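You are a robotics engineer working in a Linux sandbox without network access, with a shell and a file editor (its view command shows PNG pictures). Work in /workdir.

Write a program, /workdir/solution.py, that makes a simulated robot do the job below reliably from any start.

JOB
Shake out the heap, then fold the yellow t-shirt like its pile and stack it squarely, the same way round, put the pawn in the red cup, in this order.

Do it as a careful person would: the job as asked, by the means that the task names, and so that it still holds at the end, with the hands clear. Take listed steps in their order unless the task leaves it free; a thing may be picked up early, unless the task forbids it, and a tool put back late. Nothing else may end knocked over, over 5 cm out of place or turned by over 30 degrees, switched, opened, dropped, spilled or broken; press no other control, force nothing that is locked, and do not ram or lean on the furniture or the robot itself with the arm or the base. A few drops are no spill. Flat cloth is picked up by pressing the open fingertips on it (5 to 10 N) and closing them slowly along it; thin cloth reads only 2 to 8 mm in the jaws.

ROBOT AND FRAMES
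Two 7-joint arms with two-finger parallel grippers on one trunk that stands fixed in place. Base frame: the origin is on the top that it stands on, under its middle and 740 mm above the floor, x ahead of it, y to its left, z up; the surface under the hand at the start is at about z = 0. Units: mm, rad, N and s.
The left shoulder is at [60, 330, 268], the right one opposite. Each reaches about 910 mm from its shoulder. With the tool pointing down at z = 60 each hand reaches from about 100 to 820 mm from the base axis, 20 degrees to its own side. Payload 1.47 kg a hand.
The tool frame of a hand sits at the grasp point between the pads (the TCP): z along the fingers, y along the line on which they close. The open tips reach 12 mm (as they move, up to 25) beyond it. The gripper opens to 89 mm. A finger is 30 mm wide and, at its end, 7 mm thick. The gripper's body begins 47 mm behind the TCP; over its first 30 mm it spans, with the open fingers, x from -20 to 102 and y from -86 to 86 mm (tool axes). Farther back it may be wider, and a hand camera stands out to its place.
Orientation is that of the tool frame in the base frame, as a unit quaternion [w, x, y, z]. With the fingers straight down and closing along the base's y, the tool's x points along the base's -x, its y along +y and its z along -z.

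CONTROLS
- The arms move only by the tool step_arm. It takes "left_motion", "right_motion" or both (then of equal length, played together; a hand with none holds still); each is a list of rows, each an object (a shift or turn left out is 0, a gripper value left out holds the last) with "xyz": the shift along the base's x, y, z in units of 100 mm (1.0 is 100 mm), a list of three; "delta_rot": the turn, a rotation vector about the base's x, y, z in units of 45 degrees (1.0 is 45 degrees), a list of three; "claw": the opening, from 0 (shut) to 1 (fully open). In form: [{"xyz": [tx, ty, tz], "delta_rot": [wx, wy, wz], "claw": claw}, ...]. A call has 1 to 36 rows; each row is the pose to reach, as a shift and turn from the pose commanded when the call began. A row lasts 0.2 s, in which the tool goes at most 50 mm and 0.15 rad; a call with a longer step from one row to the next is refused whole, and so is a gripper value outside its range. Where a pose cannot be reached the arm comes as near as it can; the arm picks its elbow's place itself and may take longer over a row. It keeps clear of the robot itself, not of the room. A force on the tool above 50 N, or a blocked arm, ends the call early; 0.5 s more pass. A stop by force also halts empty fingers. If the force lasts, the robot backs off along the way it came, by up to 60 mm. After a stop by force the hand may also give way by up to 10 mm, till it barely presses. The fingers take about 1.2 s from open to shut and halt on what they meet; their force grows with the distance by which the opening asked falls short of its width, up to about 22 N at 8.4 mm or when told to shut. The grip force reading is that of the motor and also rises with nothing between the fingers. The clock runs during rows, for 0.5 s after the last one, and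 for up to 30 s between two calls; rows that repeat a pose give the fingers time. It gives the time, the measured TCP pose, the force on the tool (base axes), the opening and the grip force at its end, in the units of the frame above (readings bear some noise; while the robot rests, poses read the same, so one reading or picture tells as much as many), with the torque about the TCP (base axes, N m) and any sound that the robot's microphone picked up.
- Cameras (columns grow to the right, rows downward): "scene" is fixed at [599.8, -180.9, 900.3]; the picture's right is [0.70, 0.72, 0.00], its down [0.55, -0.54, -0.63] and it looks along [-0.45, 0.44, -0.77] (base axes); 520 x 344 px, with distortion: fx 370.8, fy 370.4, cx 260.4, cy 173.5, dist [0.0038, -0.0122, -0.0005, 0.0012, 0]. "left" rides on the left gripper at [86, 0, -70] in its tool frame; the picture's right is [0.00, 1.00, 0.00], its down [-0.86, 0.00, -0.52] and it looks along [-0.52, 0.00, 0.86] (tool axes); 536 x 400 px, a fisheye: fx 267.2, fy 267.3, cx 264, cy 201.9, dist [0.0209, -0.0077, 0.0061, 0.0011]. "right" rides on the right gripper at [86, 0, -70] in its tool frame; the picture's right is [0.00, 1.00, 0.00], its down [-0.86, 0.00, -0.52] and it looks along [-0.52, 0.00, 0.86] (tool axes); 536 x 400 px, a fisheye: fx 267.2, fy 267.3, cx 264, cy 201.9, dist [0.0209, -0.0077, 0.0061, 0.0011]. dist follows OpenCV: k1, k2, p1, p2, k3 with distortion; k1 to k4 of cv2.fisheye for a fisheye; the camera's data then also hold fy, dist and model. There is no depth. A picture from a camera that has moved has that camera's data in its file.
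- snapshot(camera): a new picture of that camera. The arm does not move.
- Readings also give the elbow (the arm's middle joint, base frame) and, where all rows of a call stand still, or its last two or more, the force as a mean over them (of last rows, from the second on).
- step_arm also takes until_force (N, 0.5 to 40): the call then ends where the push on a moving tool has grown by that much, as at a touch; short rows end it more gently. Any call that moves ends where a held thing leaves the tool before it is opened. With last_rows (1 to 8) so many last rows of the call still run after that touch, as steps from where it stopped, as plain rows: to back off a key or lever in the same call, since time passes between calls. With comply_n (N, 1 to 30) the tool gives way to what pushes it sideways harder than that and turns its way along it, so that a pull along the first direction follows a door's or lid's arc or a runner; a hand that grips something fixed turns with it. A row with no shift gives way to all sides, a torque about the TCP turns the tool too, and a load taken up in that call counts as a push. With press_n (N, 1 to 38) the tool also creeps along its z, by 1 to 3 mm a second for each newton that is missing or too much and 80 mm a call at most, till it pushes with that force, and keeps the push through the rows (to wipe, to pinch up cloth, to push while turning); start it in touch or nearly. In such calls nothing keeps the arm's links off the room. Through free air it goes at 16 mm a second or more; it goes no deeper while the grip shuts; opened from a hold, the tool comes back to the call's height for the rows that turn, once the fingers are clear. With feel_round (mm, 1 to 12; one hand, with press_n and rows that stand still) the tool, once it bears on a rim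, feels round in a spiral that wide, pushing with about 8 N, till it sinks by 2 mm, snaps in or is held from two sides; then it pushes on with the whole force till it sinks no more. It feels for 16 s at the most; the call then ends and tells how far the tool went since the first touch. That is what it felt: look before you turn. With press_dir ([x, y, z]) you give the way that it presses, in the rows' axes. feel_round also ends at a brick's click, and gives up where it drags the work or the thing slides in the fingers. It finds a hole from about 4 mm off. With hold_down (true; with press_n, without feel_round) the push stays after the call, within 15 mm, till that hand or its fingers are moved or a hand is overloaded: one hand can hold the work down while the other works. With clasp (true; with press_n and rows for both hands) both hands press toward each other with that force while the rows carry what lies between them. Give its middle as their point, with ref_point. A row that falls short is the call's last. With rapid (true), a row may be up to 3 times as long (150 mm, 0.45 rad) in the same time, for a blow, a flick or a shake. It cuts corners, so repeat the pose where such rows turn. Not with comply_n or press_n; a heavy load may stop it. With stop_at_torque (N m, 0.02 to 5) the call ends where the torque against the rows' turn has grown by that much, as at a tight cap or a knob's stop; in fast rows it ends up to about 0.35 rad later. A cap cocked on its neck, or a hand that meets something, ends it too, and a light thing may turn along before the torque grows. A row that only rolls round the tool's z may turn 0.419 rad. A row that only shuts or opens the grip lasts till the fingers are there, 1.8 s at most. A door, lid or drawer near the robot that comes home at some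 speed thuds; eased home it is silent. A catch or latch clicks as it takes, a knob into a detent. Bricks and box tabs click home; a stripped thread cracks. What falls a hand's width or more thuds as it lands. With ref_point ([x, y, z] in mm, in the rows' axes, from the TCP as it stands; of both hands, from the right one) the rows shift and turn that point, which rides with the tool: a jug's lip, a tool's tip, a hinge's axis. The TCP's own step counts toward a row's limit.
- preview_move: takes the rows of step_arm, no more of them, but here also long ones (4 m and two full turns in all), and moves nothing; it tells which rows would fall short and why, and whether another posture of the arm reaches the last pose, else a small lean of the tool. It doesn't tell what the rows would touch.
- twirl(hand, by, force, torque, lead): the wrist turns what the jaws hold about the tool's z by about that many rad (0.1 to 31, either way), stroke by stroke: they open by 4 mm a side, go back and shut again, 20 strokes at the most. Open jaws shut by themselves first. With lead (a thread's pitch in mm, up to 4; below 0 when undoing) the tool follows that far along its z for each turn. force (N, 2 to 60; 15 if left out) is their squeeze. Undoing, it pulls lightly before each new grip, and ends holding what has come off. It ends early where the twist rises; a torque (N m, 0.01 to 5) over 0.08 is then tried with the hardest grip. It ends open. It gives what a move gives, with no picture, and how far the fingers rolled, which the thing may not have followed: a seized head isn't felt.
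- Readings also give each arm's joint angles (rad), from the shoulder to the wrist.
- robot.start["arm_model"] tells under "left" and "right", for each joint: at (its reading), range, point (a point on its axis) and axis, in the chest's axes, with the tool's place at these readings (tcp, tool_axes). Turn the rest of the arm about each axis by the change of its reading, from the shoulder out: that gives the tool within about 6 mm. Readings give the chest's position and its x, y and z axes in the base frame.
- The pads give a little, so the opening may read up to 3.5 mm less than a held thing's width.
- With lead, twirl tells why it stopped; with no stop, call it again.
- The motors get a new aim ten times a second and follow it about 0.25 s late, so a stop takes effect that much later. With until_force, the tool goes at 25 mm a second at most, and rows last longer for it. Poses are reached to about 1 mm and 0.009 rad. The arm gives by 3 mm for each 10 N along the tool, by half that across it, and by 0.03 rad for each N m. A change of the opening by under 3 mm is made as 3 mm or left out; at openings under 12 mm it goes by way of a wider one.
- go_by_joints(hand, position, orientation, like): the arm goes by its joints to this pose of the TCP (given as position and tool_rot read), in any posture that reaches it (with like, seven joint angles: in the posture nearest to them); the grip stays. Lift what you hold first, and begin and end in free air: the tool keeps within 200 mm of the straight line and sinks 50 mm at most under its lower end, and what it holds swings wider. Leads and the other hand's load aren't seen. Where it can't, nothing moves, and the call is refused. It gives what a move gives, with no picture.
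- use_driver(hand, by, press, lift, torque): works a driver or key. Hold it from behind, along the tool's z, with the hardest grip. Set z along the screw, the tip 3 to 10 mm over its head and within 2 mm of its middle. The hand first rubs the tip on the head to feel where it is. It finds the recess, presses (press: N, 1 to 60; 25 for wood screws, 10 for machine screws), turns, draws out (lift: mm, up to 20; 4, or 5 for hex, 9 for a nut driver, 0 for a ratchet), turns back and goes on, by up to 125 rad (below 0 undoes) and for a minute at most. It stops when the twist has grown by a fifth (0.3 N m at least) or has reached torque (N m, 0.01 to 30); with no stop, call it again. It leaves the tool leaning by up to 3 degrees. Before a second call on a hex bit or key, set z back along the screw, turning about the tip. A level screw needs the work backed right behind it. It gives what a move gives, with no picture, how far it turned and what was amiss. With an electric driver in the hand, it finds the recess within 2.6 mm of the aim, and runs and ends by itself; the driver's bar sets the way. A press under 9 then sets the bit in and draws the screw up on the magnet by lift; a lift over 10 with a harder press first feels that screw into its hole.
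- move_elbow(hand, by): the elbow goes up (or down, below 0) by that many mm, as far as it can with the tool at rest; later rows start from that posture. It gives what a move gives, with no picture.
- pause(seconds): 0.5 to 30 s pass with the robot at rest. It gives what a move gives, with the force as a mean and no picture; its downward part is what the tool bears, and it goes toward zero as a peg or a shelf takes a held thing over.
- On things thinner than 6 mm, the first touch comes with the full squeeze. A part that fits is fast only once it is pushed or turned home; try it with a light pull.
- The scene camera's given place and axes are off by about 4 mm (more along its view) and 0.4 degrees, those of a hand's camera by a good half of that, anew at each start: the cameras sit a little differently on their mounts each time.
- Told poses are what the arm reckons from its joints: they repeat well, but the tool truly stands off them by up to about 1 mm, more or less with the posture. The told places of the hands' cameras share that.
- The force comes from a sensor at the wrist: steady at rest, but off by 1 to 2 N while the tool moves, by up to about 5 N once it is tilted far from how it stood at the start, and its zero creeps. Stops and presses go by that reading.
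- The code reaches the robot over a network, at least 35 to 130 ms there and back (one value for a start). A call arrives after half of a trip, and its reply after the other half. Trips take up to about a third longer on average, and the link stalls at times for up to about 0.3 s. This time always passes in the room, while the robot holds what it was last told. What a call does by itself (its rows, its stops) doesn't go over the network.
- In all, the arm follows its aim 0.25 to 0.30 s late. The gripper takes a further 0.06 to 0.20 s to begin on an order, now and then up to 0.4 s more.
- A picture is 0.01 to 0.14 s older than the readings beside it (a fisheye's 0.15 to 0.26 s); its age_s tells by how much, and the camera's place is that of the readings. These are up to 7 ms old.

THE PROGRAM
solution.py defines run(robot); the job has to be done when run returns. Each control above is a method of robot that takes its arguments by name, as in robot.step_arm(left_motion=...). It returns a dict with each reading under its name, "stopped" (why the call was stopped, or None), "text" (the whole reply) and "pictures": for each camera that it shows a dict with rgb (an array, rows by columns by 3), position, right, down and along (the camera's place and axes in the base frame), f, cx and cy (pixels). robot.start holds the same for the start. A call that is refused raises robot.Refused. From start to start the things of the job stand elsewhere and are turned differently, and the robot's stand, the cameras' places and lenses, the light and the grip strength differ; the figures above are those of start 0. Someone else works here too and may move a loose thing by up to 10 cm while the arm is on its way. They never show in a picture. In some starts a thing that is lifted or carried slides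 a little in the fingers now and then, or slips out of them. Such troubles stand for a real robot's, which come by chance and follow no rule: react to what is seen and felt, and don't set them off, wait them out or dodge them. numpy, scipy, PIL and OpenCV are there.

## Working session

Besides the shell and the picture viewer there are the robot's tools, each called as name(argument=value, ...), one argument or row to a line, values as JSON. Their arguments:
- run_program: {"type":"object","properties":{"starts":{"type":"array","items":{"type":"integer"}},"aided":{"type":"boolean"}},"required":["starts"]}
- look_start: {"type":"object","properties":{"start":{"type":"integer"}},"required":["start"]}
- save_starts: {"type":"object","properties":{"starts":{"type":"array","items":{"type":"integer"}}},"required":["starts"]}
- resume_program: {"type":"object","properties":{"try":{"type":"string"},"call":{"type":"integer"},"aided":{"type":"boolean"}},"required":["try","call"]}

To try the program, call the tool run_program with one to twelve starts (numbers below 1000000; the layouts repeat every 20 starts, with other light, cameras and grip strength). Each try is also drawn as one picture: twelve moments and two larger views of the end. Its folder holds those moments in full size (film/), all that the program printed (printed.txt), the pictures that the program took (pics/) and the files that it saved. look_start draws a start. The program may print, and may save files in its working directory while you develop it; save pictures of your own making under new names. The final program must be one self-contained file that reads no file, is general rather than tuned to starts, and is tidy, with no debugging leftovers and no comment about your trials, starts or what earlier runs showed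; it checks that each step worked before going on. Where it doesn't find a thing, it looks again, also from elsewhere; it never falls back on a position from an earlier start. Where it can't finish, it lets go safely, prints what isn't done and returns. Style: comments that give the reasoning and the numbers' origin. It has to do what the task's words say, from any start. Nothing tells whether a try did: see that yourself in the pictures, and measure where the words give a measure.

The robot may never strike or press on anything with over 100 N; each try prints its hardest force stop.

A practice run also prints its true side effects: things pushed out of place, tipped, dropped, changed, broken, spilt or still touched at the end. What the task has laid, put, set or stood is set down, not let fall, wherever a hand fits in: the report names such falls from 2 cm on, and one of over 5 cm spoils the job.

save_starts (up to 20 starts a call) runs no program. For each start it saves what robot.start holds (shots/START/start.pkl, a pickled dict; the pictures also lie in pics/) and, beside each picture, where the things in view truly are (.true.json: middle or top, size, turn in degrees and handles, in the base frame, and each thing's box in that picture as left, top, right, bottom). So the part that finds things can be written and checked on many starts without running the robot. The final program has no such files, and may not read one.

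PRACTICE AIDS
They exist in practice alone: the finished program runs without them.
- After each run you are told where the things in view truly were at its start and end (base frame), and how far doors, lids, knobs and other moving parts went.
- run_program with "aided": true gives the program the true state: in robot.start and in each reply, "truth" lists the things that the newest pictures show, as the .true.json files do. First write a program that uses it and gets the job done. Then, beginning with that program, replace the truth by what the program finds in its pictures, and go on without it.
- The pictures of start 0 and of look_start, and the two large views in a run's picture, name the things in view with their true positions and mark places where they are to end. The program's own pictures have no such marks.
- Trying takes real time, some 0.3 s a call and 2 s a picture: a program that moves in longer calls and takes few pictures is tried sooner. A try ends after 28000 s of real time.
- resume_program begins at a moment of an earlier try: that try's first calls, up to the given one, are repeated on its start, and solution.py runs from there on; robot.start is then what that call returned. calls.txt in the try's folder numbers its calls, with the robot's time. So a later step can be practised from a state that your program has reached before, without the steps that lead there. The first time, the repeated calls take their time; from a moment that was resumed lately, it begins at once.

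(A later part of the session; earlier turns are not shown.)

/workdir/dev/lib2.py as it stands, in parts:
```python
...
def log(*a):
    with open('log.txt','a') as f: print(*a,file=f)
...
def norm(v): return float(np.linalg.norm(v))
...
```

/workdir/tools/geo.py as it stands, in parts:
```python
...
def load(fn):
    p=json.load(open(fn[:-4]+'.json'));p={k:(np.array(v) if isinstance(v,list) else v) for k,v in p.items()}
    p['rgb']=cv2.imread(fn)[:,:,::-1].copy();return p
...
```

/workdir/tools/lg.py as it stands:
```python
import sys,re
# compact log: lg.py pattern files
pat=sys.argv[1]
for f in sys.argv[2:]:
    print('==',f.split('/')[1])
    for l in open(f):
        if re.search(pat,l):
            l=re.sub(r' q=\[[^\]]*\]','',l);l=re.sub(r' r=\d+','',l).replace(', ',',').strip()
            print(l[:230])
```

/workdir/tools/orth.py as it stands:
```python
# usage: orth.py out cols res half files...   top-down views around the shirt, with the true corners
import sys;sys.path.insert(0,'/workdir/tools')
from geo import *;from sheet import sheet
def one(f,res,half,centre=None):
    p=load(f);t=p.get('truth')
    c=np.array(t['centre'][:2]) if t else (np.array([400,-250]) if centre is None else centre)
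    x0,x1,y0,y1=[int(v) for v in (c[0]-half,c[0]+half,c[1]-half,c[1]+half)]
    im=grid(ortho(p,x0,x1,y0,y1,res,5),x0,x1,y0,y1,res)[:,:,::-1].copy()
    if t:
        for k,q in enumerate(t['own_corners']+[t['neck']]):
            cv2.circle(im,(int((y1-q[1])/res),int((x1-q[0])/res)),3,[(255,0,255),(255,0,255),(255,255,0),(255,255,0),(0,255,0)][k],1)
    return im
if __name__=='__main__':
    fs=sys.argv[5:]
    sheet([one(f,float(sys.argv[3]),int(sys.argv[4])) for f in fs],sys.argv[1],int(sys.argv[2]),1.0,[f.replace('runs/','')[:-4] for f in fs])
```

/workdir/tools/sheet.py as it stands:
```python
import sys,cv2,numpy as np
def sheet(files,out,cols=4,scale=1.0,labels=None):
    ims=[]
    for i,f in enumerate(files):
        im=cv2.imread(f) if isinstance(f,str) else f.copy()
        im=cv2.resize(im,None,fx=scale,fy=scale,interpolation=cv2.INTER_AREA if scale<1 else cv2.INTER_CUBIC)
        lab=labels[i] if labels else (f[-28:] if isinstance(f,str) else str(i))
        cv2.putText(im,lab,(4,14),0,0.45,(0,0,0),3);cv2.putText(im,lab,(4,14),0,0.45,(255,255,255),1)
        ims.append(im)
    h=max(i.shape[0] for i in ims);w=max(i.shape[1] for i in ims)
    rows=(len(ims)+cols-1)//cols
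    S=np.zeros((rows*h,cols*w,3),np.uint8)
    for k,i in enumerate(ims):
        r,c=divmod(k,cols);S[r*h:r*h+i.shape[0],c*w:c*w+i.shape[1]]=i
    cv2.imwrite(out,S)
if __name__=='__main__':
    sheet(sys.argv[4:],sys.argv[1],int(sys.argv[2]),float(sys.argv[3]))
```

View /workdir/view/a.png

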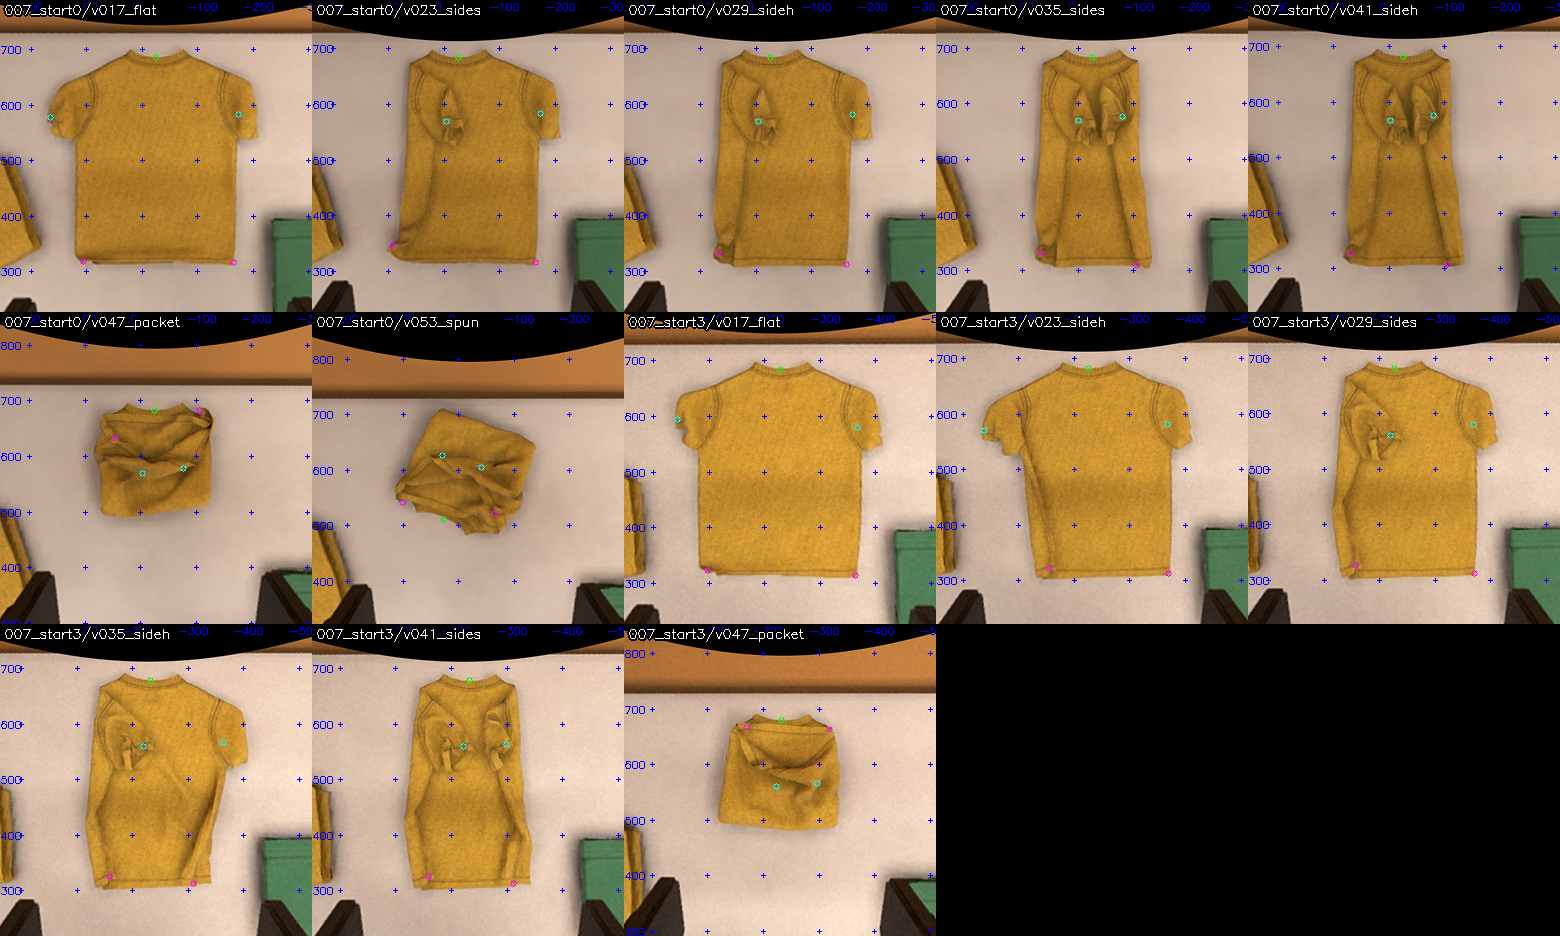

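```bash
cd /workdir; python3 tools/orth.py view/a.png 6 2.0 260 $(for s in 12 17 10; do ls runs/007_start$s/v*flat.png runs/007_start$s/v*side?.png runs/007_start$s/v*packet.png runs/007_start$s/v*spun.png 2>/dev/null| sort; done); python3 tools/sheet.py view/b.png 3 0.9 runs/007_start{0,3,12,17}/v*{hang,placed,end}.png; python3 tools/lg.py 'half|lift|place|pinch|packet|spin|press' runs/007_start0/log.txt | tail -16
```

```text
[8] t=31.9 lift L[560,167,21,0,0,-15] F[0.1,-1.0,0.2] o=4.0 g=5.3 R[558,-223,17,0,0,14] F[0.2,1.3,0.4] o=3.6 g=21.8
[13] t=41.8 pinch L[366,120,5,-99,-2,-15] F[-1.7,-0.3,7.0] o=2.9 g=21.9 R[325,-122,3,81,0,0] F[-1.7,0.0,7.2] o=2.9 g=8.9
[19] t=58.2 pinch R[582,149,7,0,6,0] F[0.6,1.4,5.2] o=4.3 g=8.1
[25] t=70.4 pinch R[336,81,5,0,0,0] F[0.1,1.4,5.5] o=2.9 g=21.6
[31] t=81.0 pinch R[582,-184,6,0,0,0] F[-0.6,-1.1,6.7] o=3.2 g=21.5
[37] t=94.0 pinch R[336,-107,5,0,0,0] F[0.5,0.1,6.2] o=5.9 g=5.7
[43] t=106.1 pinch L[328,43,6,90,0,-15] F[-0.2,0.0,2.4] o=1.6 g=21.6 R[330,-89,8,-90,0,15] F[-1.4,0.4,6.2] o=3.6 g=4.0
[44] t=110.3 half L[670,43,19,90,0,-15] F[-0.4,-0.1,-0.2] o=1.3 g=22.2 R[666,-90,20,-90,0,15] F[0.0,0.7,0.9] o=3.2 g=3.4
[47] snap right packet {'own_corners': [[683,-106,24],[635,45,30],[570,-4,14],[579,-77,19]],'neck': [683,-25,2],'top_z': 53,'lies_open': 0.3}
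packet [-102.49001333  180.36219713] [101.60528666 372.82345724]
[50] t=121.0 press R[592,-25,9,-90,0,0] F[0.2,0.1,0.1] o=88.7 g=0.0
[51] t=126.5 spin R[594,-26,-5,90,0,-1] F[0.5,-0.4,3.6] o=89.3 g=0.3
[55] t=137.0 pinch R[528,-84,10,-90,0,15] F[0.1,0.4,0.6] o=2.9 g=2.4 L[554,38,14,90,0,-15] F[0.0,-0.3,0.0] o=0.0 g=17.8
[56] t=139.7 lift R[658,-84,240,-90,0,15] F[0.0,0.3,-0.1] o=2.9 g=2.3 L[684,37,240,90,0,-15] F[0.3,-0.4,-0.2] o=0.0 g=18.1
[58] t=145.7 place R[487,263,55,-66,-6,14] F[0.2,0.4,0.6] o=2.9 g=2.6 L[436,377,56,114,6,-14] F[0.1,-0.6,0.2] o=0.0 g=18.5
[62] snap right placed {'own_corners': [[351,94,2],[482,286,53],[435,88,13],[462,143,15]],'neck': [403,55,2],'top_z': 77,'lies_open': 0.28}
```

View /workdir/view/a.png

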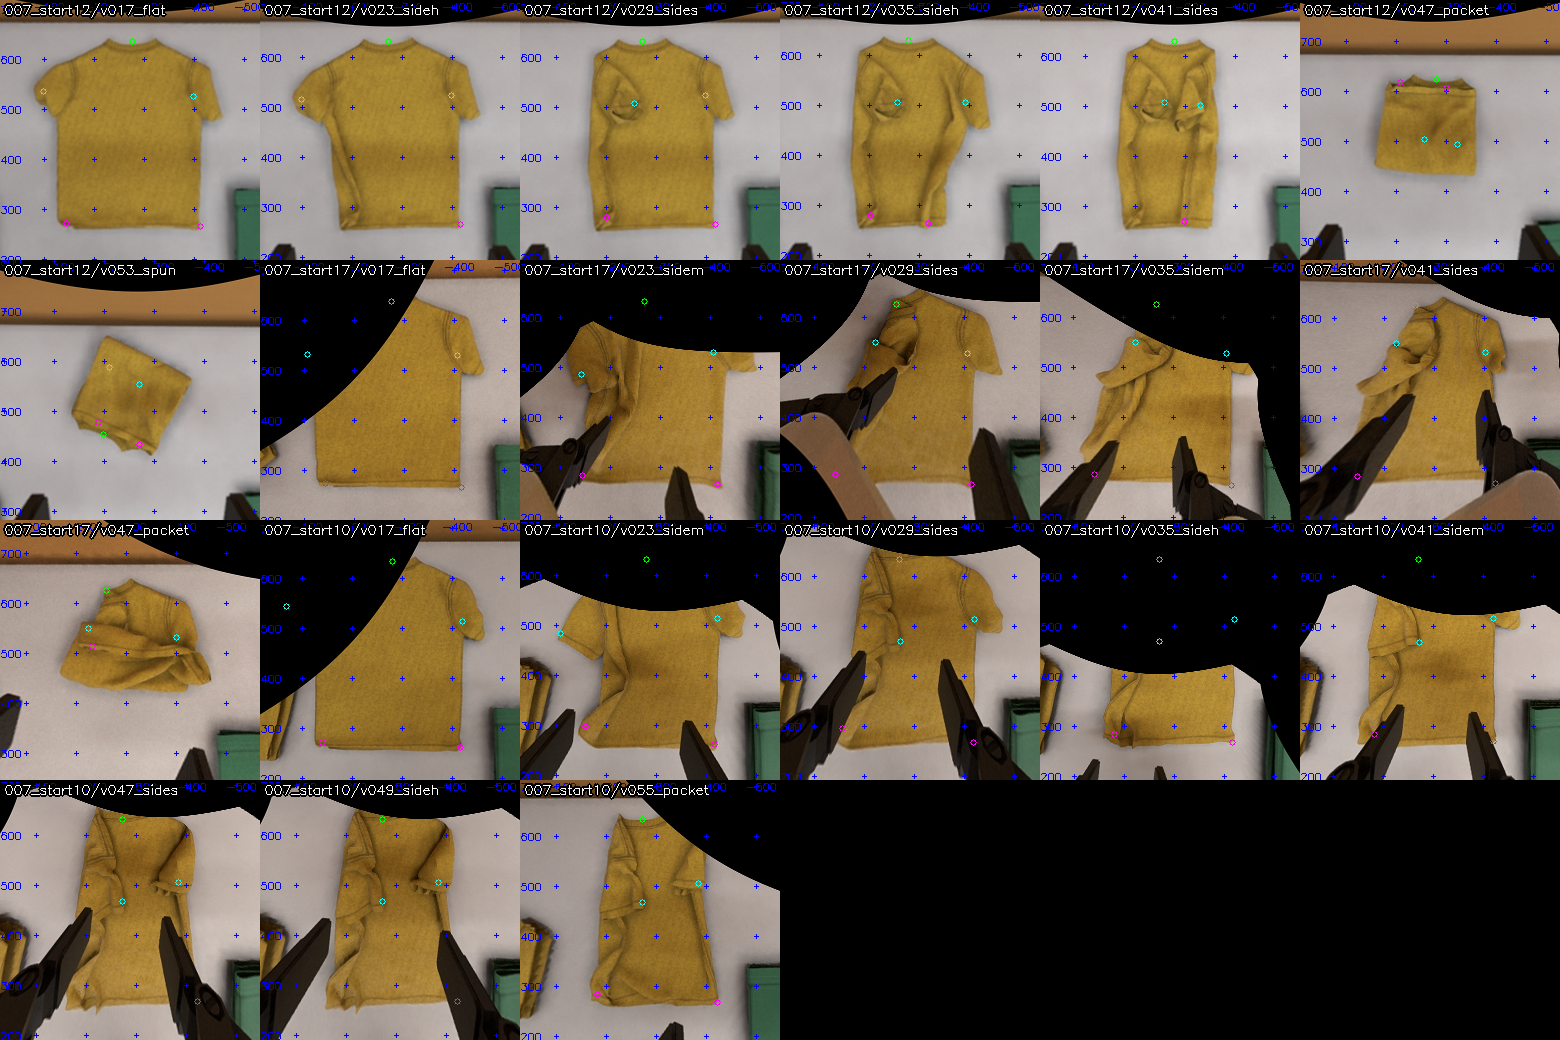

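View /workdir/view/b.png

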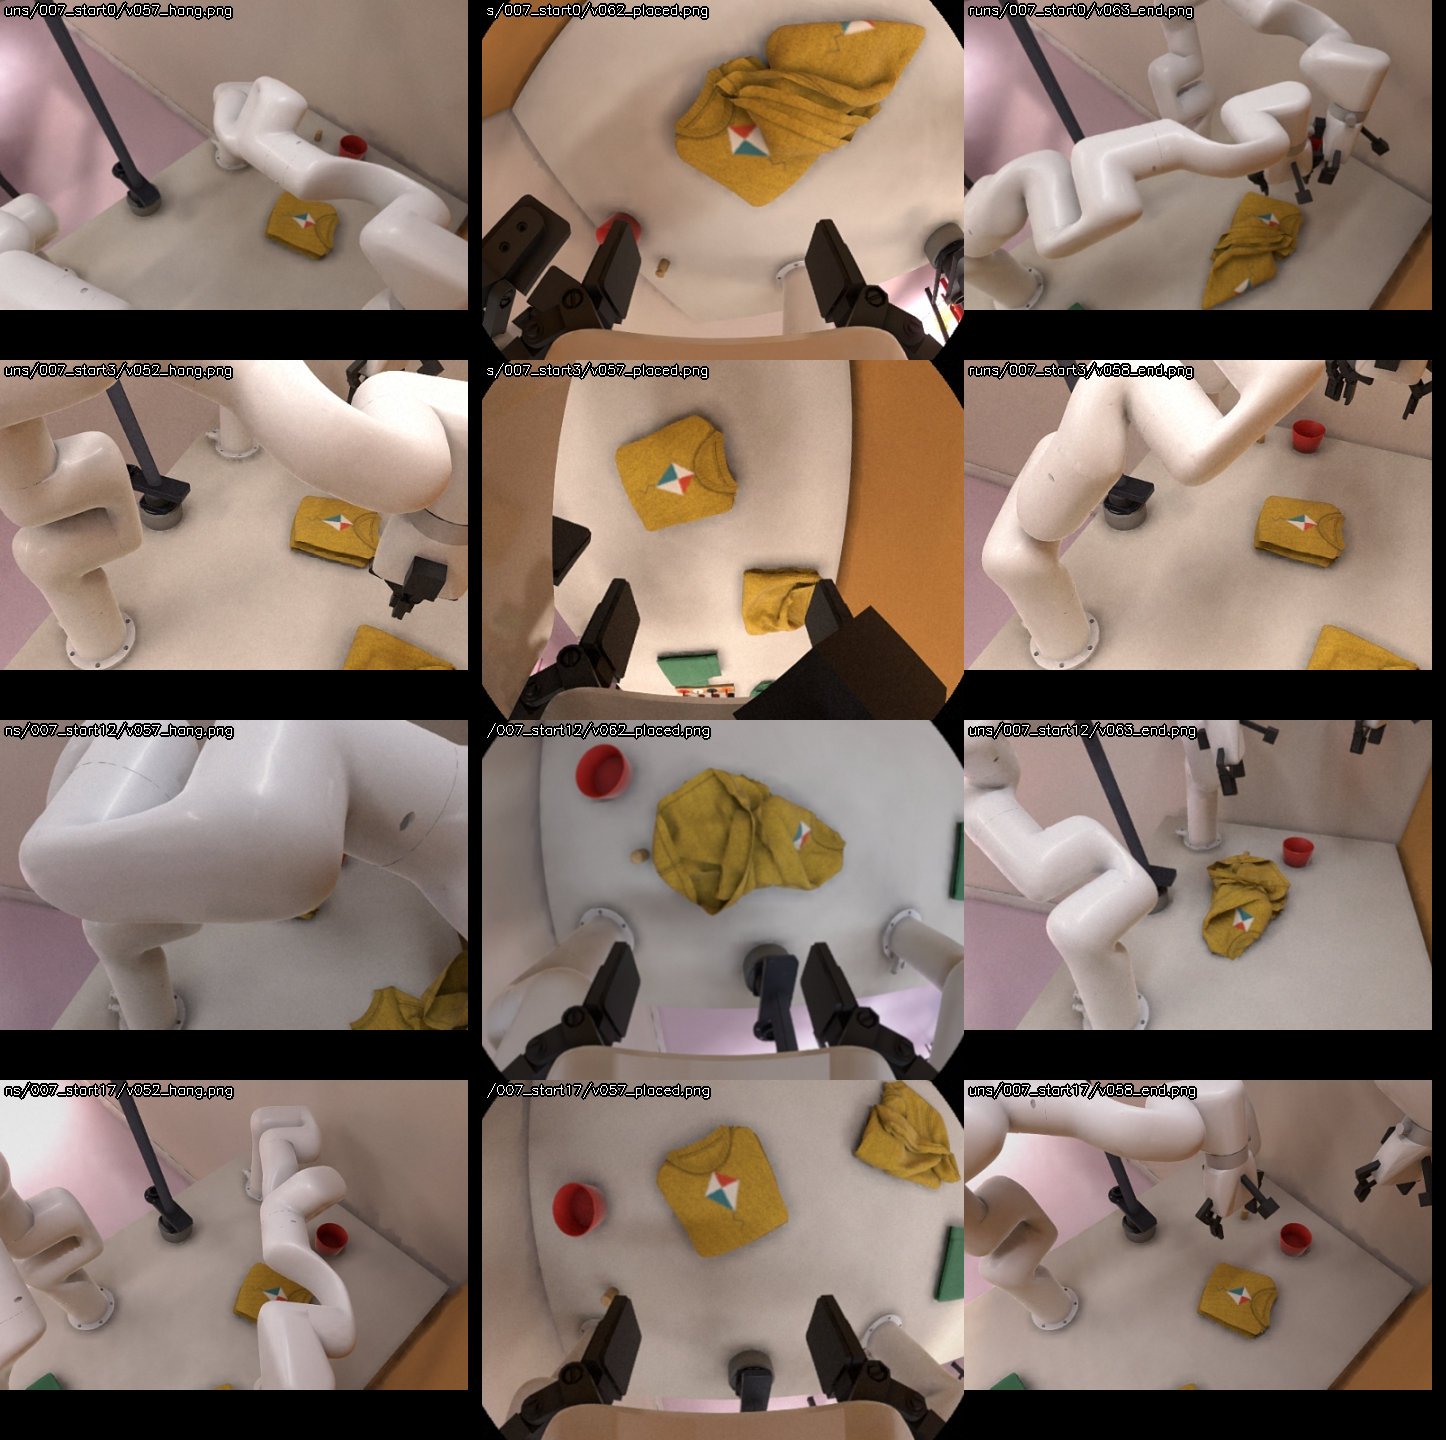

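```bash
cd /workdir; python3 - <<'E'
import re,json,glob
for s in (1,12):
    print('==',s)
    for l in open(f'runs/007_start{s}/log.txt'):
        m=re.match(r'\[(\d+)\] t=(\S+) r=\d+ (\w+)',l)
        if m and ' L[' in l:
            a=re.search(r' L(\[[^\]]*\]).*?o=(\S+) g=\S+ q=(\[[^\]]*\])',l)
            print(m.group(1),m.group(3),a.group(1),a.group(2),a.group(3),'STOP' if 'STOP' in l else '')
for f in sorted(glob.glob('runs/007_start12/v*json'))[5:8]:
    print(f,json.load(open(f))['truth'])
E
grep -h -E "packet|spun" runs/007_start{3,12}/log.txt; python3 - <<'E'
import pickle,json
d=pickle.load(open('/workdir/shots/1/start.pkl','rb'))
print(d['text'][:1500]); print(d['arm_model']['left'])
import glob
for f in glob.glob('/workdir/shots/1/**/*scene*.true.json',recursive=True): print(open(f).read()[:2500])
E
```

```text
== 1
1 home [380, 200, 370, -180, 0, 0] 88.9 [0.4, -0.4, 0.0, 2.0, 0.0, 1.6, -2.8] 
2 roll [380, 200, 370, -30, 0, 0] 88.9 [-0.1, -0.5, 0.4, 2.0, 0.2, 1.6, -0.3] 
3 over [251, -184, 5, 0, 0, 0] 35.3 [0.5, 0.7, 0.8, 1.9, -0.7, 0.8, 1.7] 
4 pinch [252, -185, 4, 0, 0, 0] 2.9 [0.5, 0.7, 0.8, 1.9, -0.7, 0.8, 1.7] 
5 up [252, -153, 31, 0, 0, 0] 2.9 [0.4, 0.6, 0.9, 2.0, -0.6, 0.8, 1.6] 
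8 lift [560, -82, 19, 0, 0, -15] 2.9 [-1.9, -0.9, 2.3, 1.6, 1.1, 1.0, 0.0] 
9 open [560, -83, 20, 0, 0, -15] 29.5 [-1.9, -0.9, 2.3, 1.6, 1.1, 1.0, 0.0] 
10 look [400, 170, 300, -30, 0, 0] 88.9 [-0.6, -0.6, 0.8, 2.1, 0.4, 1.5, -0.5] 
12 over [347, -126, 7, -99, -2, -15] 29.9 [0.1, 0.6, 0.8, 2.1, -0.6, 0.4, -0.4] 
13 pinch [364, -130, 5, -99, -2, -15] 3.2 [0.2, 0.7, 0.8, 2.1, -0.6, 0.4, -0.4] 
14 lay [275, -150, 9, -90, 0, -15] 3.2 [0.3, 0.6, 0.8, 2.2, -0.7, 0.4, 0.0] 
15 open [275, -149, 8, -90, 0, -15] 29.9 [0.3, 0.6, 0.8, 2.2, -0.7, 0.4, 0.0] 
16 look [333, 1, 191, -62, 1, -8] 88.6 [-1.2, 0.4, 2.1, 2.3, -0.3, 0.9, 0.0] STOP
18 look [337, 10, 197, -60, 1, -7] 88.6 [-1.4, 0.4, 2.2, 2.3, -0.3, 1.0, 0.0] STOP
24 look [340, 20, 204, -58, 1, -7] 88.6 [-1.4, 0.4, 2.3, 2.3, -0.3, 1.0, 0.0] STOP
== 12
1 home [380, 200, 370, -180, 0, 0] 88.7 [0.5, -0.4, -0.1, 2.0, -0.0, 1.6, -2.7] 
2 roll [380, 199, 371, -30, 0, 0] 88.7 [-0.0, -0.4, 0.3, 2.0, 0.1, 1.6, -0.3] 
3 over [251, -183, 6, -1, 0, 0] 35.2 [0.5, 0.7, 0.7, 1.9, -0.6, 0.8, 1.6] 
4 pinch [252, -185, 5, -1, 0, -1] 4.4 [0.5, 0.7, 0.7, 1.9, -0.7, 0.8, 1.6] 
5 up [252, -152, 30, 0, 0, 0] 3.6 [0.4, 0.6, 0.8, 2.0, -0.6, 0.8, 1.6] 
8 lift [559, -83, 21, 0, 0, -15] 3.6 [0.1, 0.8, 0.7, 1.6, -0.4, 0.7, 0.8] 
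9 open [560, -82, 20, 0, 0, -15] 29.6 [0.1, 0.8, 0.7, 1.6, -0.4, 0.7, 0.8] 
10 look [400, 170, 300, -30, 0, 0] 88.7 [-0.4, -0.5, 0.7, 2.1, 0.3, 1.4, -0.4] 
12 over [354, -128, 7, -100, -3, -15] 29.9 [0.2, 0.6, 0.7, 2.1, -0.4, 0.4, -0.5] 
13 pinch [370, -132, 6, -100, -2, -15] 3.6 [0.2, 0.6, 0.7, 2.1, -0.5, 0.4, -0.6] 
14 lay [275, -151, 9, -90, 0, -15] 2.4 [0.3, 0.5, 0.7, 2.2, -0.6, 0.3, -0.1] 
15 open [275, -151, 9, -90, 0, -15] 29.6 [0.3, 0.5, 0.7, 2.2, -0.6, 0.3, -0.1] 
16 look [401, 171, 300, -30, 0, 0] 88.7 [-0.5, -0.5, 0.7, 2.1, 0.3, 1.4, -0.4] 
42 over [263, -199, 11, 90, 0, -15] 29.6 [-0.9, -1.0, 2.0, 2.0, 1.4, 0.9, 1.9] 
43 pinch [278, -202, 8, 90, 0, -15] 3.2 [-1.0, -1.0, 2.0, 2.0, 1.4, 0.9, 1.9] 
44 half [609, -203, 19, 90, 0, -15] 3.2 [-2.2, -1.4, 2.1, 0.6, 1.3, 1.3, 2.0] 
45 open [609, -203, 19, 90, 0, -15] 29.9 [-2.2, -1.4, 2.1, 0.6, 1.3, 1.3, 2.0] 
46 look [399, 170, 300, -30, 0, 0] 88.7 [-0.6, -0.6, 0.8, 2.1, 0.4, 1.5, -0.4] 
54 over [463, -198, 17, 90, 0, -15] 44.9 [-1.6, -1.1, 2.1, 1.5, 1.3, 1.1, 1.8] 
55 pinch [486, -200, 12, 90, 0, -15] 1.5 [-1.6, -1.1, 2.1, 1.4, 1.3, 1.1, 1.8] 
56 lift [587, -199, 191, 90, 0, -15] 1.5 [-2.3, -1.2, 2.1, 0.3, 1.2, 1.6, 2.2] 
58 place [311, 168, 56, 98, 2, -15] 1.5 [-0.5, -0.8, 1.1, 2.9, 1.2, 0.9, 1.3] 
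59 open [312, 168, 55, 98, 2, -15] 45.2 [-0.5, -0.8, 1.1, 2.9, 1.2, 0.9, 1.3] 
60 up [312, 169, 155, 98, 3, -15] 44.9 [-0.5, -1.0, 0.8, 2.8, 0.9, 1.3, 1.4] 
61 clear [481, 330, 331, -30, 0, 0] 88.7 [-0.5, -0.2, 0.4, 1.9, 0.1, 1.4, -0.6] 
runs/007_start12/v041_sides.json {'name': 'yellow t-shirt', 'centre': [452.0, -270.0, 7.0], 'corners': [[620.0, -355.0, 6.0], [612.0, -188.0, 11.0], [257.0, -182.0, 13.0], [262.0, -355.0, 2.0]], 'top_z': 42.0, 'own_corners': [[270.0, -298.0, 25.0], [281.0, -201.0, 26.0], [507.0, -258.0, 7.0], [501.0, -330.0, 24.0]], 'lies_open': 0.59, 'neck': [630.0, -279.0, 2.0]}
runs/007_start12/v047_packet.json {'name': 'yellow t-shirt', 'centre': [523.0, -268.0, 13.0], 'corners': [[623.0, -189.0, 20.0], [454.0, -161.0, 8.0], [440.0, -354.0, 17.0], [611.0, -356.0, 4.0]], 'top_z': 38.0, 'own_corners': [[607.0, -301.0, 4.0], [618.0, -209.0, 11.0], [504.0, -257.0, 7.0], [495.0, -323.0, 14.0]], 'lies_open': 0.29, 'neck': [624.0, -281.0, 2.0]}
runs/007_start12/v048_side.json {'name': 'yellow t-shirt', 'centre': [523.0, -268.0, 13.0], 'corners': [[623.0, -189.0, 20.0], [454.0, -161.0, 8.0], [440.0, -354.0, 17.0], [611.0, -356.0, 4.0]], 'top_z': 38.0, 'own_corners': [[607.0, -301.0, 4.0], [618.0, -209.0, 11.0], [504.0, -257.0, 7.0], [495.0, -323.0, 14.0]], 'lies_open': 0.29, 'neck': [624.0, -281.0, 2.0]}
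[47] snap right packet {'own_corners': [[663, -318, 14], [667, -170, 13], [560, -224, 7], [566, -297, 15]], 'neck': [679, -233, 2], 'top_z': 55, 'lies_open': 0.32}
packet [-103.63639039  172.53806424] [105.25775437 369.26082278]
[47] snap right packet {'own_corners': [[607, -301, 4], [618, -209, 11], [504, -257, 7], [495, -323, 14]], 'neck': [624, -281, 2], 'top_z': 38, 'lies_open': 0.29}
packet [-89.11470402 175.58924369] [106.49151902 363.10501332]
[53] snap right spun {'own_corners': [[477, -188, 4], [433, -271, 13], [553, -270, 7], [588, -210, 14]], 'neck': [454, -199, 2], 'top_z': 38, 'lies_open': 0.3}
time_s: 0.0
left_position: [383.0, 260.8, 374.8]
left_tool_rot: [-0.001, 0.0, 1.0, -0.001]
left_contact_force: [0.0, 0.0, 0.0]
left_wrist_torque: [0.0, 0.0, 0.0]
left_opening: 88.9
left_gripper_force: 0.0
left_joint angles: [0.316, -0.485, -0.077, 2.077, -0.033, 1.55, -2.892]
left_elbow: [-24.9, 362.0, 551.9]
right_position: [379.3, -94.8, 310.5]
right_tool_rot: [0.0, -0.001, 1.0, 0.0]
right_contact_force: [0.0, 0.0, 0.0]
right_wrist_torque: [0.0, 0.0, 0.0]
right_opening: 88.9
right_gripper_force: 0.0
right_joint angles: [0.805, -0.283, -0.148, 2.091, -0.042, 1.33, -2.471]
right_elbow: [42.9, -358.0, 564.0]
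chest position: [-0.1, -0.1, 268.2]
chest axes: [[1.0, -0.0002, 0.0], [0.0002, 1.0, 0.0], [0.0, 0.0, 1.0]]
{'at': [0.31538, -0.48555, -0.07645, 2.07642, -0.03386, 1.54985, -2.89219], 'range': [[-3.05433, 3.05433], [-2.02458, 2.05949], [-3.05433, 3.05433], [-0.05236, 3.15905], [-3.05433, 3.05433], [-1.65806, 3.10669], [-3.05433, 3.05433]], 'point': [[60.0, 330.0, 0.0], [60.0, 330.0, 0.0], [-70.0, 372.4, 259.2], [-24.7, 361.9, 283.6], [309.5, 279.9, 353.7], [309.5, 279.9, 353.7], [383.0, 261.1, 256.7]], 'axis': [[0.0, 0.0, -1.0], [0.3102, 0.9507, 0.0], [0.4436, -0.1448, -0.8845], [0.245, 0.9689, -0.0357], [-0.9691, 0.2459, 0.0214], [0.2459, 0.9693, -0.0017], [0.0009, 0.0016, 1.0]], 'slides': [False, False, False, False, False, False, False], 'tcp': [382.9, 260.8, 106.9], 'tool_axes': [[-1.0, -0.001, 0.0009], [-0.001, 1.0, -0.0016], [-0.0009, -0.0016, -1.0]]}
{"time_s": 0.0, "things": [{"name": "yellow t-shirt", "centre": [319.0, -237.0, 35.0], "corners": [[414.0, -197.0, 2.0], [248.0, -165.0, 7.0], [221.0, -281.0, 3.0], [363.0, -341.0, 4.0]], "top_z": 121.0, "own_corners": [[418.0, -219.0, 2.0], [331.0, -200.0, 2.0], [241.0, -174.0, 6.0], [357.0, -329.0, 1.0]], "lies_open": 0.22, "neck": [223.0, -274.0, 8.0], "box": [251, 262, 364, 349]}, {"name": "pawn", "centre": [277.0, 366.0, 23.0], "size": [24.0, 24.0, 46.0], "yaw": -62.0, "tilt": 0, "foot_top_z": [0.0, 46.0], "box": [213, 130, 222, 147]}, {"name": "red cup", "centre": [367.0, 284.0, 29.0], "size": [92.0, 90.0, 58.0], "yaw": -105.0, "tilt": 0, "foot_top_z": [0.0, 58.0], "box": [238, 130, 272, 164]}, {"name": "folded yellow t-shirt", "centre": [211.0, 98.0, 30.0], "size": [180.0, 199.0, 20.0], "yaw": -102.0, "tilt": 0, "foot_top_z": [20.0, 41.0], "box": [168, 178, 252, 228]}, {"name": "folded yellow t-shirt", "centre":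 [202.0, 92.0, 10.0], "size": [180.0, 199.0, 20.0], "yaw": -104.0, "tilt": 0, "foot_top_z": [-2.0, 22.0], "box": [165, 196, 250, 237]}]}
```

```bash
cd /workdir; python3 - <<'E'
import json,glob,numpy as np
for s in range(20):
    T={}
    for f in glob.glob(f'shots/{s}/**/*.true.json',recursive=True):
        for t in json.load(open(f))['things']:
            if t['name'].startswith('folded yellow') and t['centre'][2]<20: continue
            T[t['name']]=t
    p=T.get('folded yellow t-shirt')
    h=T['yellow t-shirt']['centre'][:2]
    if not p: print(s,'no pile');continue
    a=np.radians(p['yaw']+90);v=np.array([np.cos(a),np.sin(a)]);u=np.array([-v[1],v[0]]);c=np.array(p['centre'][:2])
    L=np.array([60,330]);R=np.array([60,-330])
    bl,br,cl,cr=c-90*v+68*u,c-90*v-68*u,c+80*v+68*u,c+80*v-68*u
    d=lambda a,b:int(np.linalg.norm(a-b))
    print(s,'heap',h,'pile',c,int(p['yaw']+90),'bl',bl.round(),d(bl,L),'br',br.round(),d(br,R),'pole',d(br,0),'| cl',d(cl,L),'cr',d(cr,R),'pawn',T.get('pawn',{}).get('centre'),'cup',T.get('red cup',{}).get('centre'))
E
```

```text
0 heap [369.0, 13.0] pile [399. 292.] 24 bl [289. 318.] 229 br [344. 193.] 595 pole 394 | cl 388 cr 737 pawn [217.0, 608.0, 23.0] cup [342.0, 625.0, 29.0]
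1 heap [319.0, -237.0] pile [211.  98.] -12 bl [137. 183.] 165 br [109.  50.] 383 pole 119 | cl 303 cr 406 pawn [277.0, 366.0, 23.0] cup [367.0, 284.0, 29.0]
2 heap [321.0, -243.0] pile [230. 102.] -10 bl [153. 185.] 172 br [130.  51.] 386 pole 139 | cl 313 cr 423 pawn [201.0, 314.0, 23.0] cup [409.0, 218.0, 29.0]
3 heap [369.0, -187.0] pile [402. 108.] 9 bl [302. 161.] 295 br [324.  27.] 443 pole 324 | cl 434 cr 577 pawn [210.0, 421.0, 23.0] cup [336.0, 450.0, 29.0]
4 heap [371.0, -193.0] pile [428. 140.] -15 bl [359. 229.] 315 br [323.  98.] 502 pole 337 | cl 485 cr 574 pawn [201.0, 392.0, 23.0] cup [322.0, 367.0, 29.0]
5 heap [319.0, -237.0] pile [274.  69.] 15 bl [169. 111.] 244 br [205. -20.] 342 pole 205 | cl 324 cr 469 pawn [157.0, 268.0, 23.0] cup [321.0, 273.0, 29.0]
6 heap [371.0, 7.0] pile [391. 278.] 22 bl [282. 307.] 223 br [333. 181.] 579 pole 379 | cl 381 cr 718 pawn [183.0, 604.0, 23.0] cup [457.0, 555.0, 29.0]
7 heap [319.0, -237.0] pile [345. 107.] 12 bl [243. 155.] 253 br [271.  22.] 410 pole 271 | cl 376 cr 540 pawn [175.0, 244.0, 23.0] cup [272.0, 350.0, 29.0]
8 heap [319.0, -237.0] pile [257.  69.] -9 bl [179. 150.] 215 br [157.  16.] 359 pole 158 | cl 353 cr 415 pawn [161.0, 214.0, 23.0] cup [281.0, 384.0, 29.0]
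9 heap [371.0, -193.0] pile [308. 105.] -13 bl [236. 192.] 223 br [205.  59.] 415 pole 213 | cl 384 cr 468 pawn [186.0, 430.0, 23.0] cup [319.0, 421.0, 29.0]
10 heap [319.0, -237.0] pile [350.  10.] -9 bl [272.  91.] 319 br [250. -43.] 344 pole 254 | cl 463 cr 442 pawn [170.0, 366.0, 23.0] cup [354.0, 343.0, 29.0]
11 heap [321.0, -243.0] pile [316.  35.] 14 bl [212.  79.] 293 br [245. -53.] 333 pole 250 | cl 380 cr 473 pawn [194.0, 232.0, 23.0] cup [344.0, 313.0, 29.0]
12 heap [319.0, -237.0] pile [254.  98.] 8 bl [155. 153.] 201 br [174.  18.] 366 pole 175 | cl 305 cr 467 pawn [220.0, 234.0, 23.0] cup [367.0, 291.0, 29.0]
13 heap [319.0, -237.0] pile [319. -10.] 26 bl [208.  12.] 351 br [ 268. -111.] 302 pole 289 | cl 387 cr 465 pawn [186.0, 369.0, 23.0] cup [410.0, 235.0, 29.0]
14 heap [321.0, -243.0] pile [321.  35.] 20 bl [213.  68.] 303 br [260. -60.] 336 pole 266 | cl 373 cr 486 pawn [154.0, 262.0, 23.0] cup [336.0, 358.0, 29.0]
15 heap [321.0, -243.0] pile [296. 102.] 3 bl [203. 165.] 217 br [210.  29.] 389 pole 211 | cl 349 cr 487 pawn [294.0, 263.0, 23.0] cup [340.0, 356.0, 29.0]
16 heap [371.0, 7.0] pile [396. 312.] -7 bl [315. 390.] 262 br [298. 255.] 632 pole 392 | cl 425 cr 696 pawn [173.0, 604.0, 23.0] cup [342.0, 578.0, 29.0]
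17 heap [319.0, -237.0] pile [376.  67.] 27 bl [265.  87.] 318 br [327. -34.] 398 pole 328 | cl 393 cr 560 pawn [184.0, 282.0, 23.0] cup [357.0, 314.0, 29.0]
18 heap [321.0, -243.0] pile [192. 108.] -4 bl [107. 182.] 155 br [97. 46.] 378 pole 107 | cl 269 cr 419 pawn [196.0, 256.0, 23.0] cup [388.0, 244.0, 29.0]
19 heap [321.0, -243.0] pile [330.  -2.] -19 bl [267.  92.] 315 br [223. -37.] 335 pole 225 | cl 470 cr 401 pawn [171.0, 217.0, 23.0] cup [288.0, 240.0, 29.0]
```

```bash
cd /workdir; python3 tools/lg.py '^\[([0-9]|1[0-7])\]' runs/007_start2/log.txt runs/007_start4/log.txt; python3 tools/orth.py view/a.png 4 1.8 280 runs/007_start{2,4,3,12}/v*{sleeves,flat}.png
```

```text
== 007_start2
[1] t=1.2 home L[380,200,370,-180,0,0] F[0.2,-0.1,-0.1] o=88.8 g=0.1 R[420,-250,330,180,0,0] F[0.1,-0.2,0.0] o=88.8 g=0.1
[2] t=3.4 roll L[380,200,370,-30,0,0] F[-0.1,0.0,0.0] o=88.8 g=0.1 R[420,-250,330,10,0,0] F[0.0,0.2,0.1] o=88.8 g=0.1
[3] t=7.0 over L[290,-170,4,0,0,0] F[-0.3,0.2,0.6] o=34.7 g=0.0
[4] t=14.0 pinch L[291,-172,3,0,0,0] F[-0.6,0.5,6.8] o=3.2 g=10.3
[5] t=14.9 up L[291,-139,27,0,0,0] F[-0.2,0.0,-0.3] o=2.8 g=9.8
[6] t=17.5 over R[383,-294,3,-20,0,0] F[-0.1,-0.1,0.5] o=34.5 g=0.1
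[7] t=20.1 pinch R[385,-293,2,-20,0,0] F[0.4,0.6,6.0] o=0.0 g=23.1
[8] t=25.7 lift L[250,-48,20,0,0,-15] F[0.2,0.6,0.8] o=2.8 g=9.6 R[248,-438,16,0,0,15] F[-0.2,-0.2,0.1] o=0.0 g=23.1
[9] t=27.1 open L[250,-48,20,0,0,-15] F[0.0,0.6,0.6] o=29.9 g=0.1 R[248,-438,16,0,0,15] F[0.0,-0.2,0.1] o=29.9 g=0.0
[10] t=30.6 look R[344,-284,390,0,14,0] F[-0.1,0.1,0.0] o=88.8 g=0.1 L[400,169,300,-30,0,0] F[0.0,-0.2,-0.4] o=88.8 g=0.1
[11] snap right sleeves {'own_corners': [[465,7,22],[347,-99,2],[424,-97,2],[242,-44,14]],'neck': [429,-76,38],'top_z': 66,'lies_open': 0.27}
[12] t=34.7 over L[464,3,6,-140,-11,-12] F[-2.5,16.9,2.1] o=29.9 g=0.0 R[362,-105,7,39,0,2] F[2.0,-18.4,13.3] o=30.4 g=1.2
[13] t=36.3 pinch L[474,-9,5,-140,-11,-12] F[-4.0,18.2,5.3] o=3.2 g=8.2 R[370,-115,7,39,-1,2] F[3.8,-15.3,5.2] o=3.7 g=13.4
[14] t=42.5 lay L[591,-231,15,-92,15,-16] F[-24.7,2.3,7.4] o=3.2 g=8.3 R[613,-354,12,90,15,13] F[23.5,-2.1,-4.5] o=3.2 g=27.8
[15] t=43.9 open L[592,-230,15,-92,15,-16] F[-24.5,2.2,7.0] o=29.9 g=0.0 R[614,-353,12,90,15,13] F[24.4,-1.7,-2.8] o=29.9 g=0.1
[16] t=48.1 look R[388,-280,390,3,16,-2] F[0.0,0.1,0.0] o=88.8 g=0.0 L[415,182,297,-25,-3,0] F[0.5,-0.1,-0.3] o=88.8 g=0.1
[17] snap right flat {'own_corners': [[597,-235,43],[429,-334,4],[456,-214,1],[455,-374,20]],'neck': [624,-287,13],'top_z': 66,'lies_open': 0.27}
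== 007_start4
[1] t=2.4 home L[380,201,370,-180,0,0] F[0.2,0.2,0.1] o=88.8 g=0.1 R[420,-249,330,180,0,0] F[0.1,0.2,-0.1] o=88.8 g=0.0
[2] t=5.5 roll L[380,201,370,-30,0,0] F[0.0,-0.1,0.2] o=88.8 g=0.0 R[420,-250,330,10,0,0] F[0.1,0.2,0.0] o=88.8 g=0.0
[3] t=8.9 over L[340,-120,4,0,0,0] F[0.1,0.3,1.2] o=34.6 g=0.4
[4] t=16.3 pinch L[341,-123,3,0,0,0] F[0.0,0.1,7.2] o=3.3 g=4.9
[5] t=17.2 up L[340,-89,27,0,0,0] F[-0.1,-0.3,0.1] o=3.3 g=4.7
[6] t=19.8 over R[433,-242,5,-20,0,0] F[0.2,0.0,0.2] o=35.3 g=0.0
[7] t=22.7 pinch R[434,-242,3,-20,0,0] F[-1.2,0.2,7.1] o=0.0 g=19.9
[8] t=28.3 lift L[250,2,20,0,0,-15] F[-0.1,0.2,0.1] o=3.3 g=4.3 R[249,-389,17,0,0,15] F[0.2,0.2,-0.2] o=0.0 g=20.5
[9] t=30.0 open L[250,2,20,0,0,-15] F[0.2,0.3,-0.2] o=30.0 g=0.1 R[249,-388,17,0,0,15] F[0.3,0.1,-0.3] o=30.0 g=0.1
[10] t=32.6 look R[345,-233,390,0,14,0] F[0.4,-0.1,-0.1] o=88.4 g=0.0 L[401,170,300,-30,0,0] F[-0.1,-0.2,0.3] o=88.4 g=0.0
[11] snap right sleeves {'own_corners': [[484,16,30],[333,-32,1],[387,-43,2],[248,3,9]],'neck': [422,-66,49],'top_z': 53,'lies_open': 0.25}
[12] t=37.4 over L[480,12,9,-164,-14,-6] F[-4.4,13.4,9.1] o=30.4 g=0.2 R[348,-41,9,15,0,2] F[3.2,-13.8,11.5] o=30.7 g=1.5
[13] t=39.0 pinch L[484,-3,8,-164,-14,-6] F[-4.7,13.6,6.1] o=1.3 g=2.7 R[351,-55,9,14,-1,2] F[4.6,-10.9,5.3] o=3.6 g=11.9
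[14] t=42.6 lay L[387,-169,381,-96,0,-14] F[-0.2,-0.2,0.4] o=0.3 g=0.2 R[398,-287,370,86,0,13] F[0.7,0.5,-0.6] o=3.3 g=11.1 STOP stopped in row 13 (left hand): the held thing left the tool; the commanded pose is now the measured o
[15] t=44.0 open L[387,-169,381,-96,0,-14] F[0.2,-0.2,0.3] o=30.4 g=0.1 R[398,-287,370,87,0,13] F[0.6,0.2,-0.3] o=30.0 g=0.0
[16] t=47.2 look R[444,-233,391,0,14,0] F[0.9,-0.2,-0.4] o=88.8 g=0.1 L[400,171,301,-30,0,0] F[-0.1,0.1,0.2] o=88.8 g=0.1
[17] snap right flat {'own_corners': [[381,-348,2],[415,-335,1],[440,-242,1],[381,-379,2]],'neck': [363,-277,59],'top_z': 81,'lies_open': 0.25}
```

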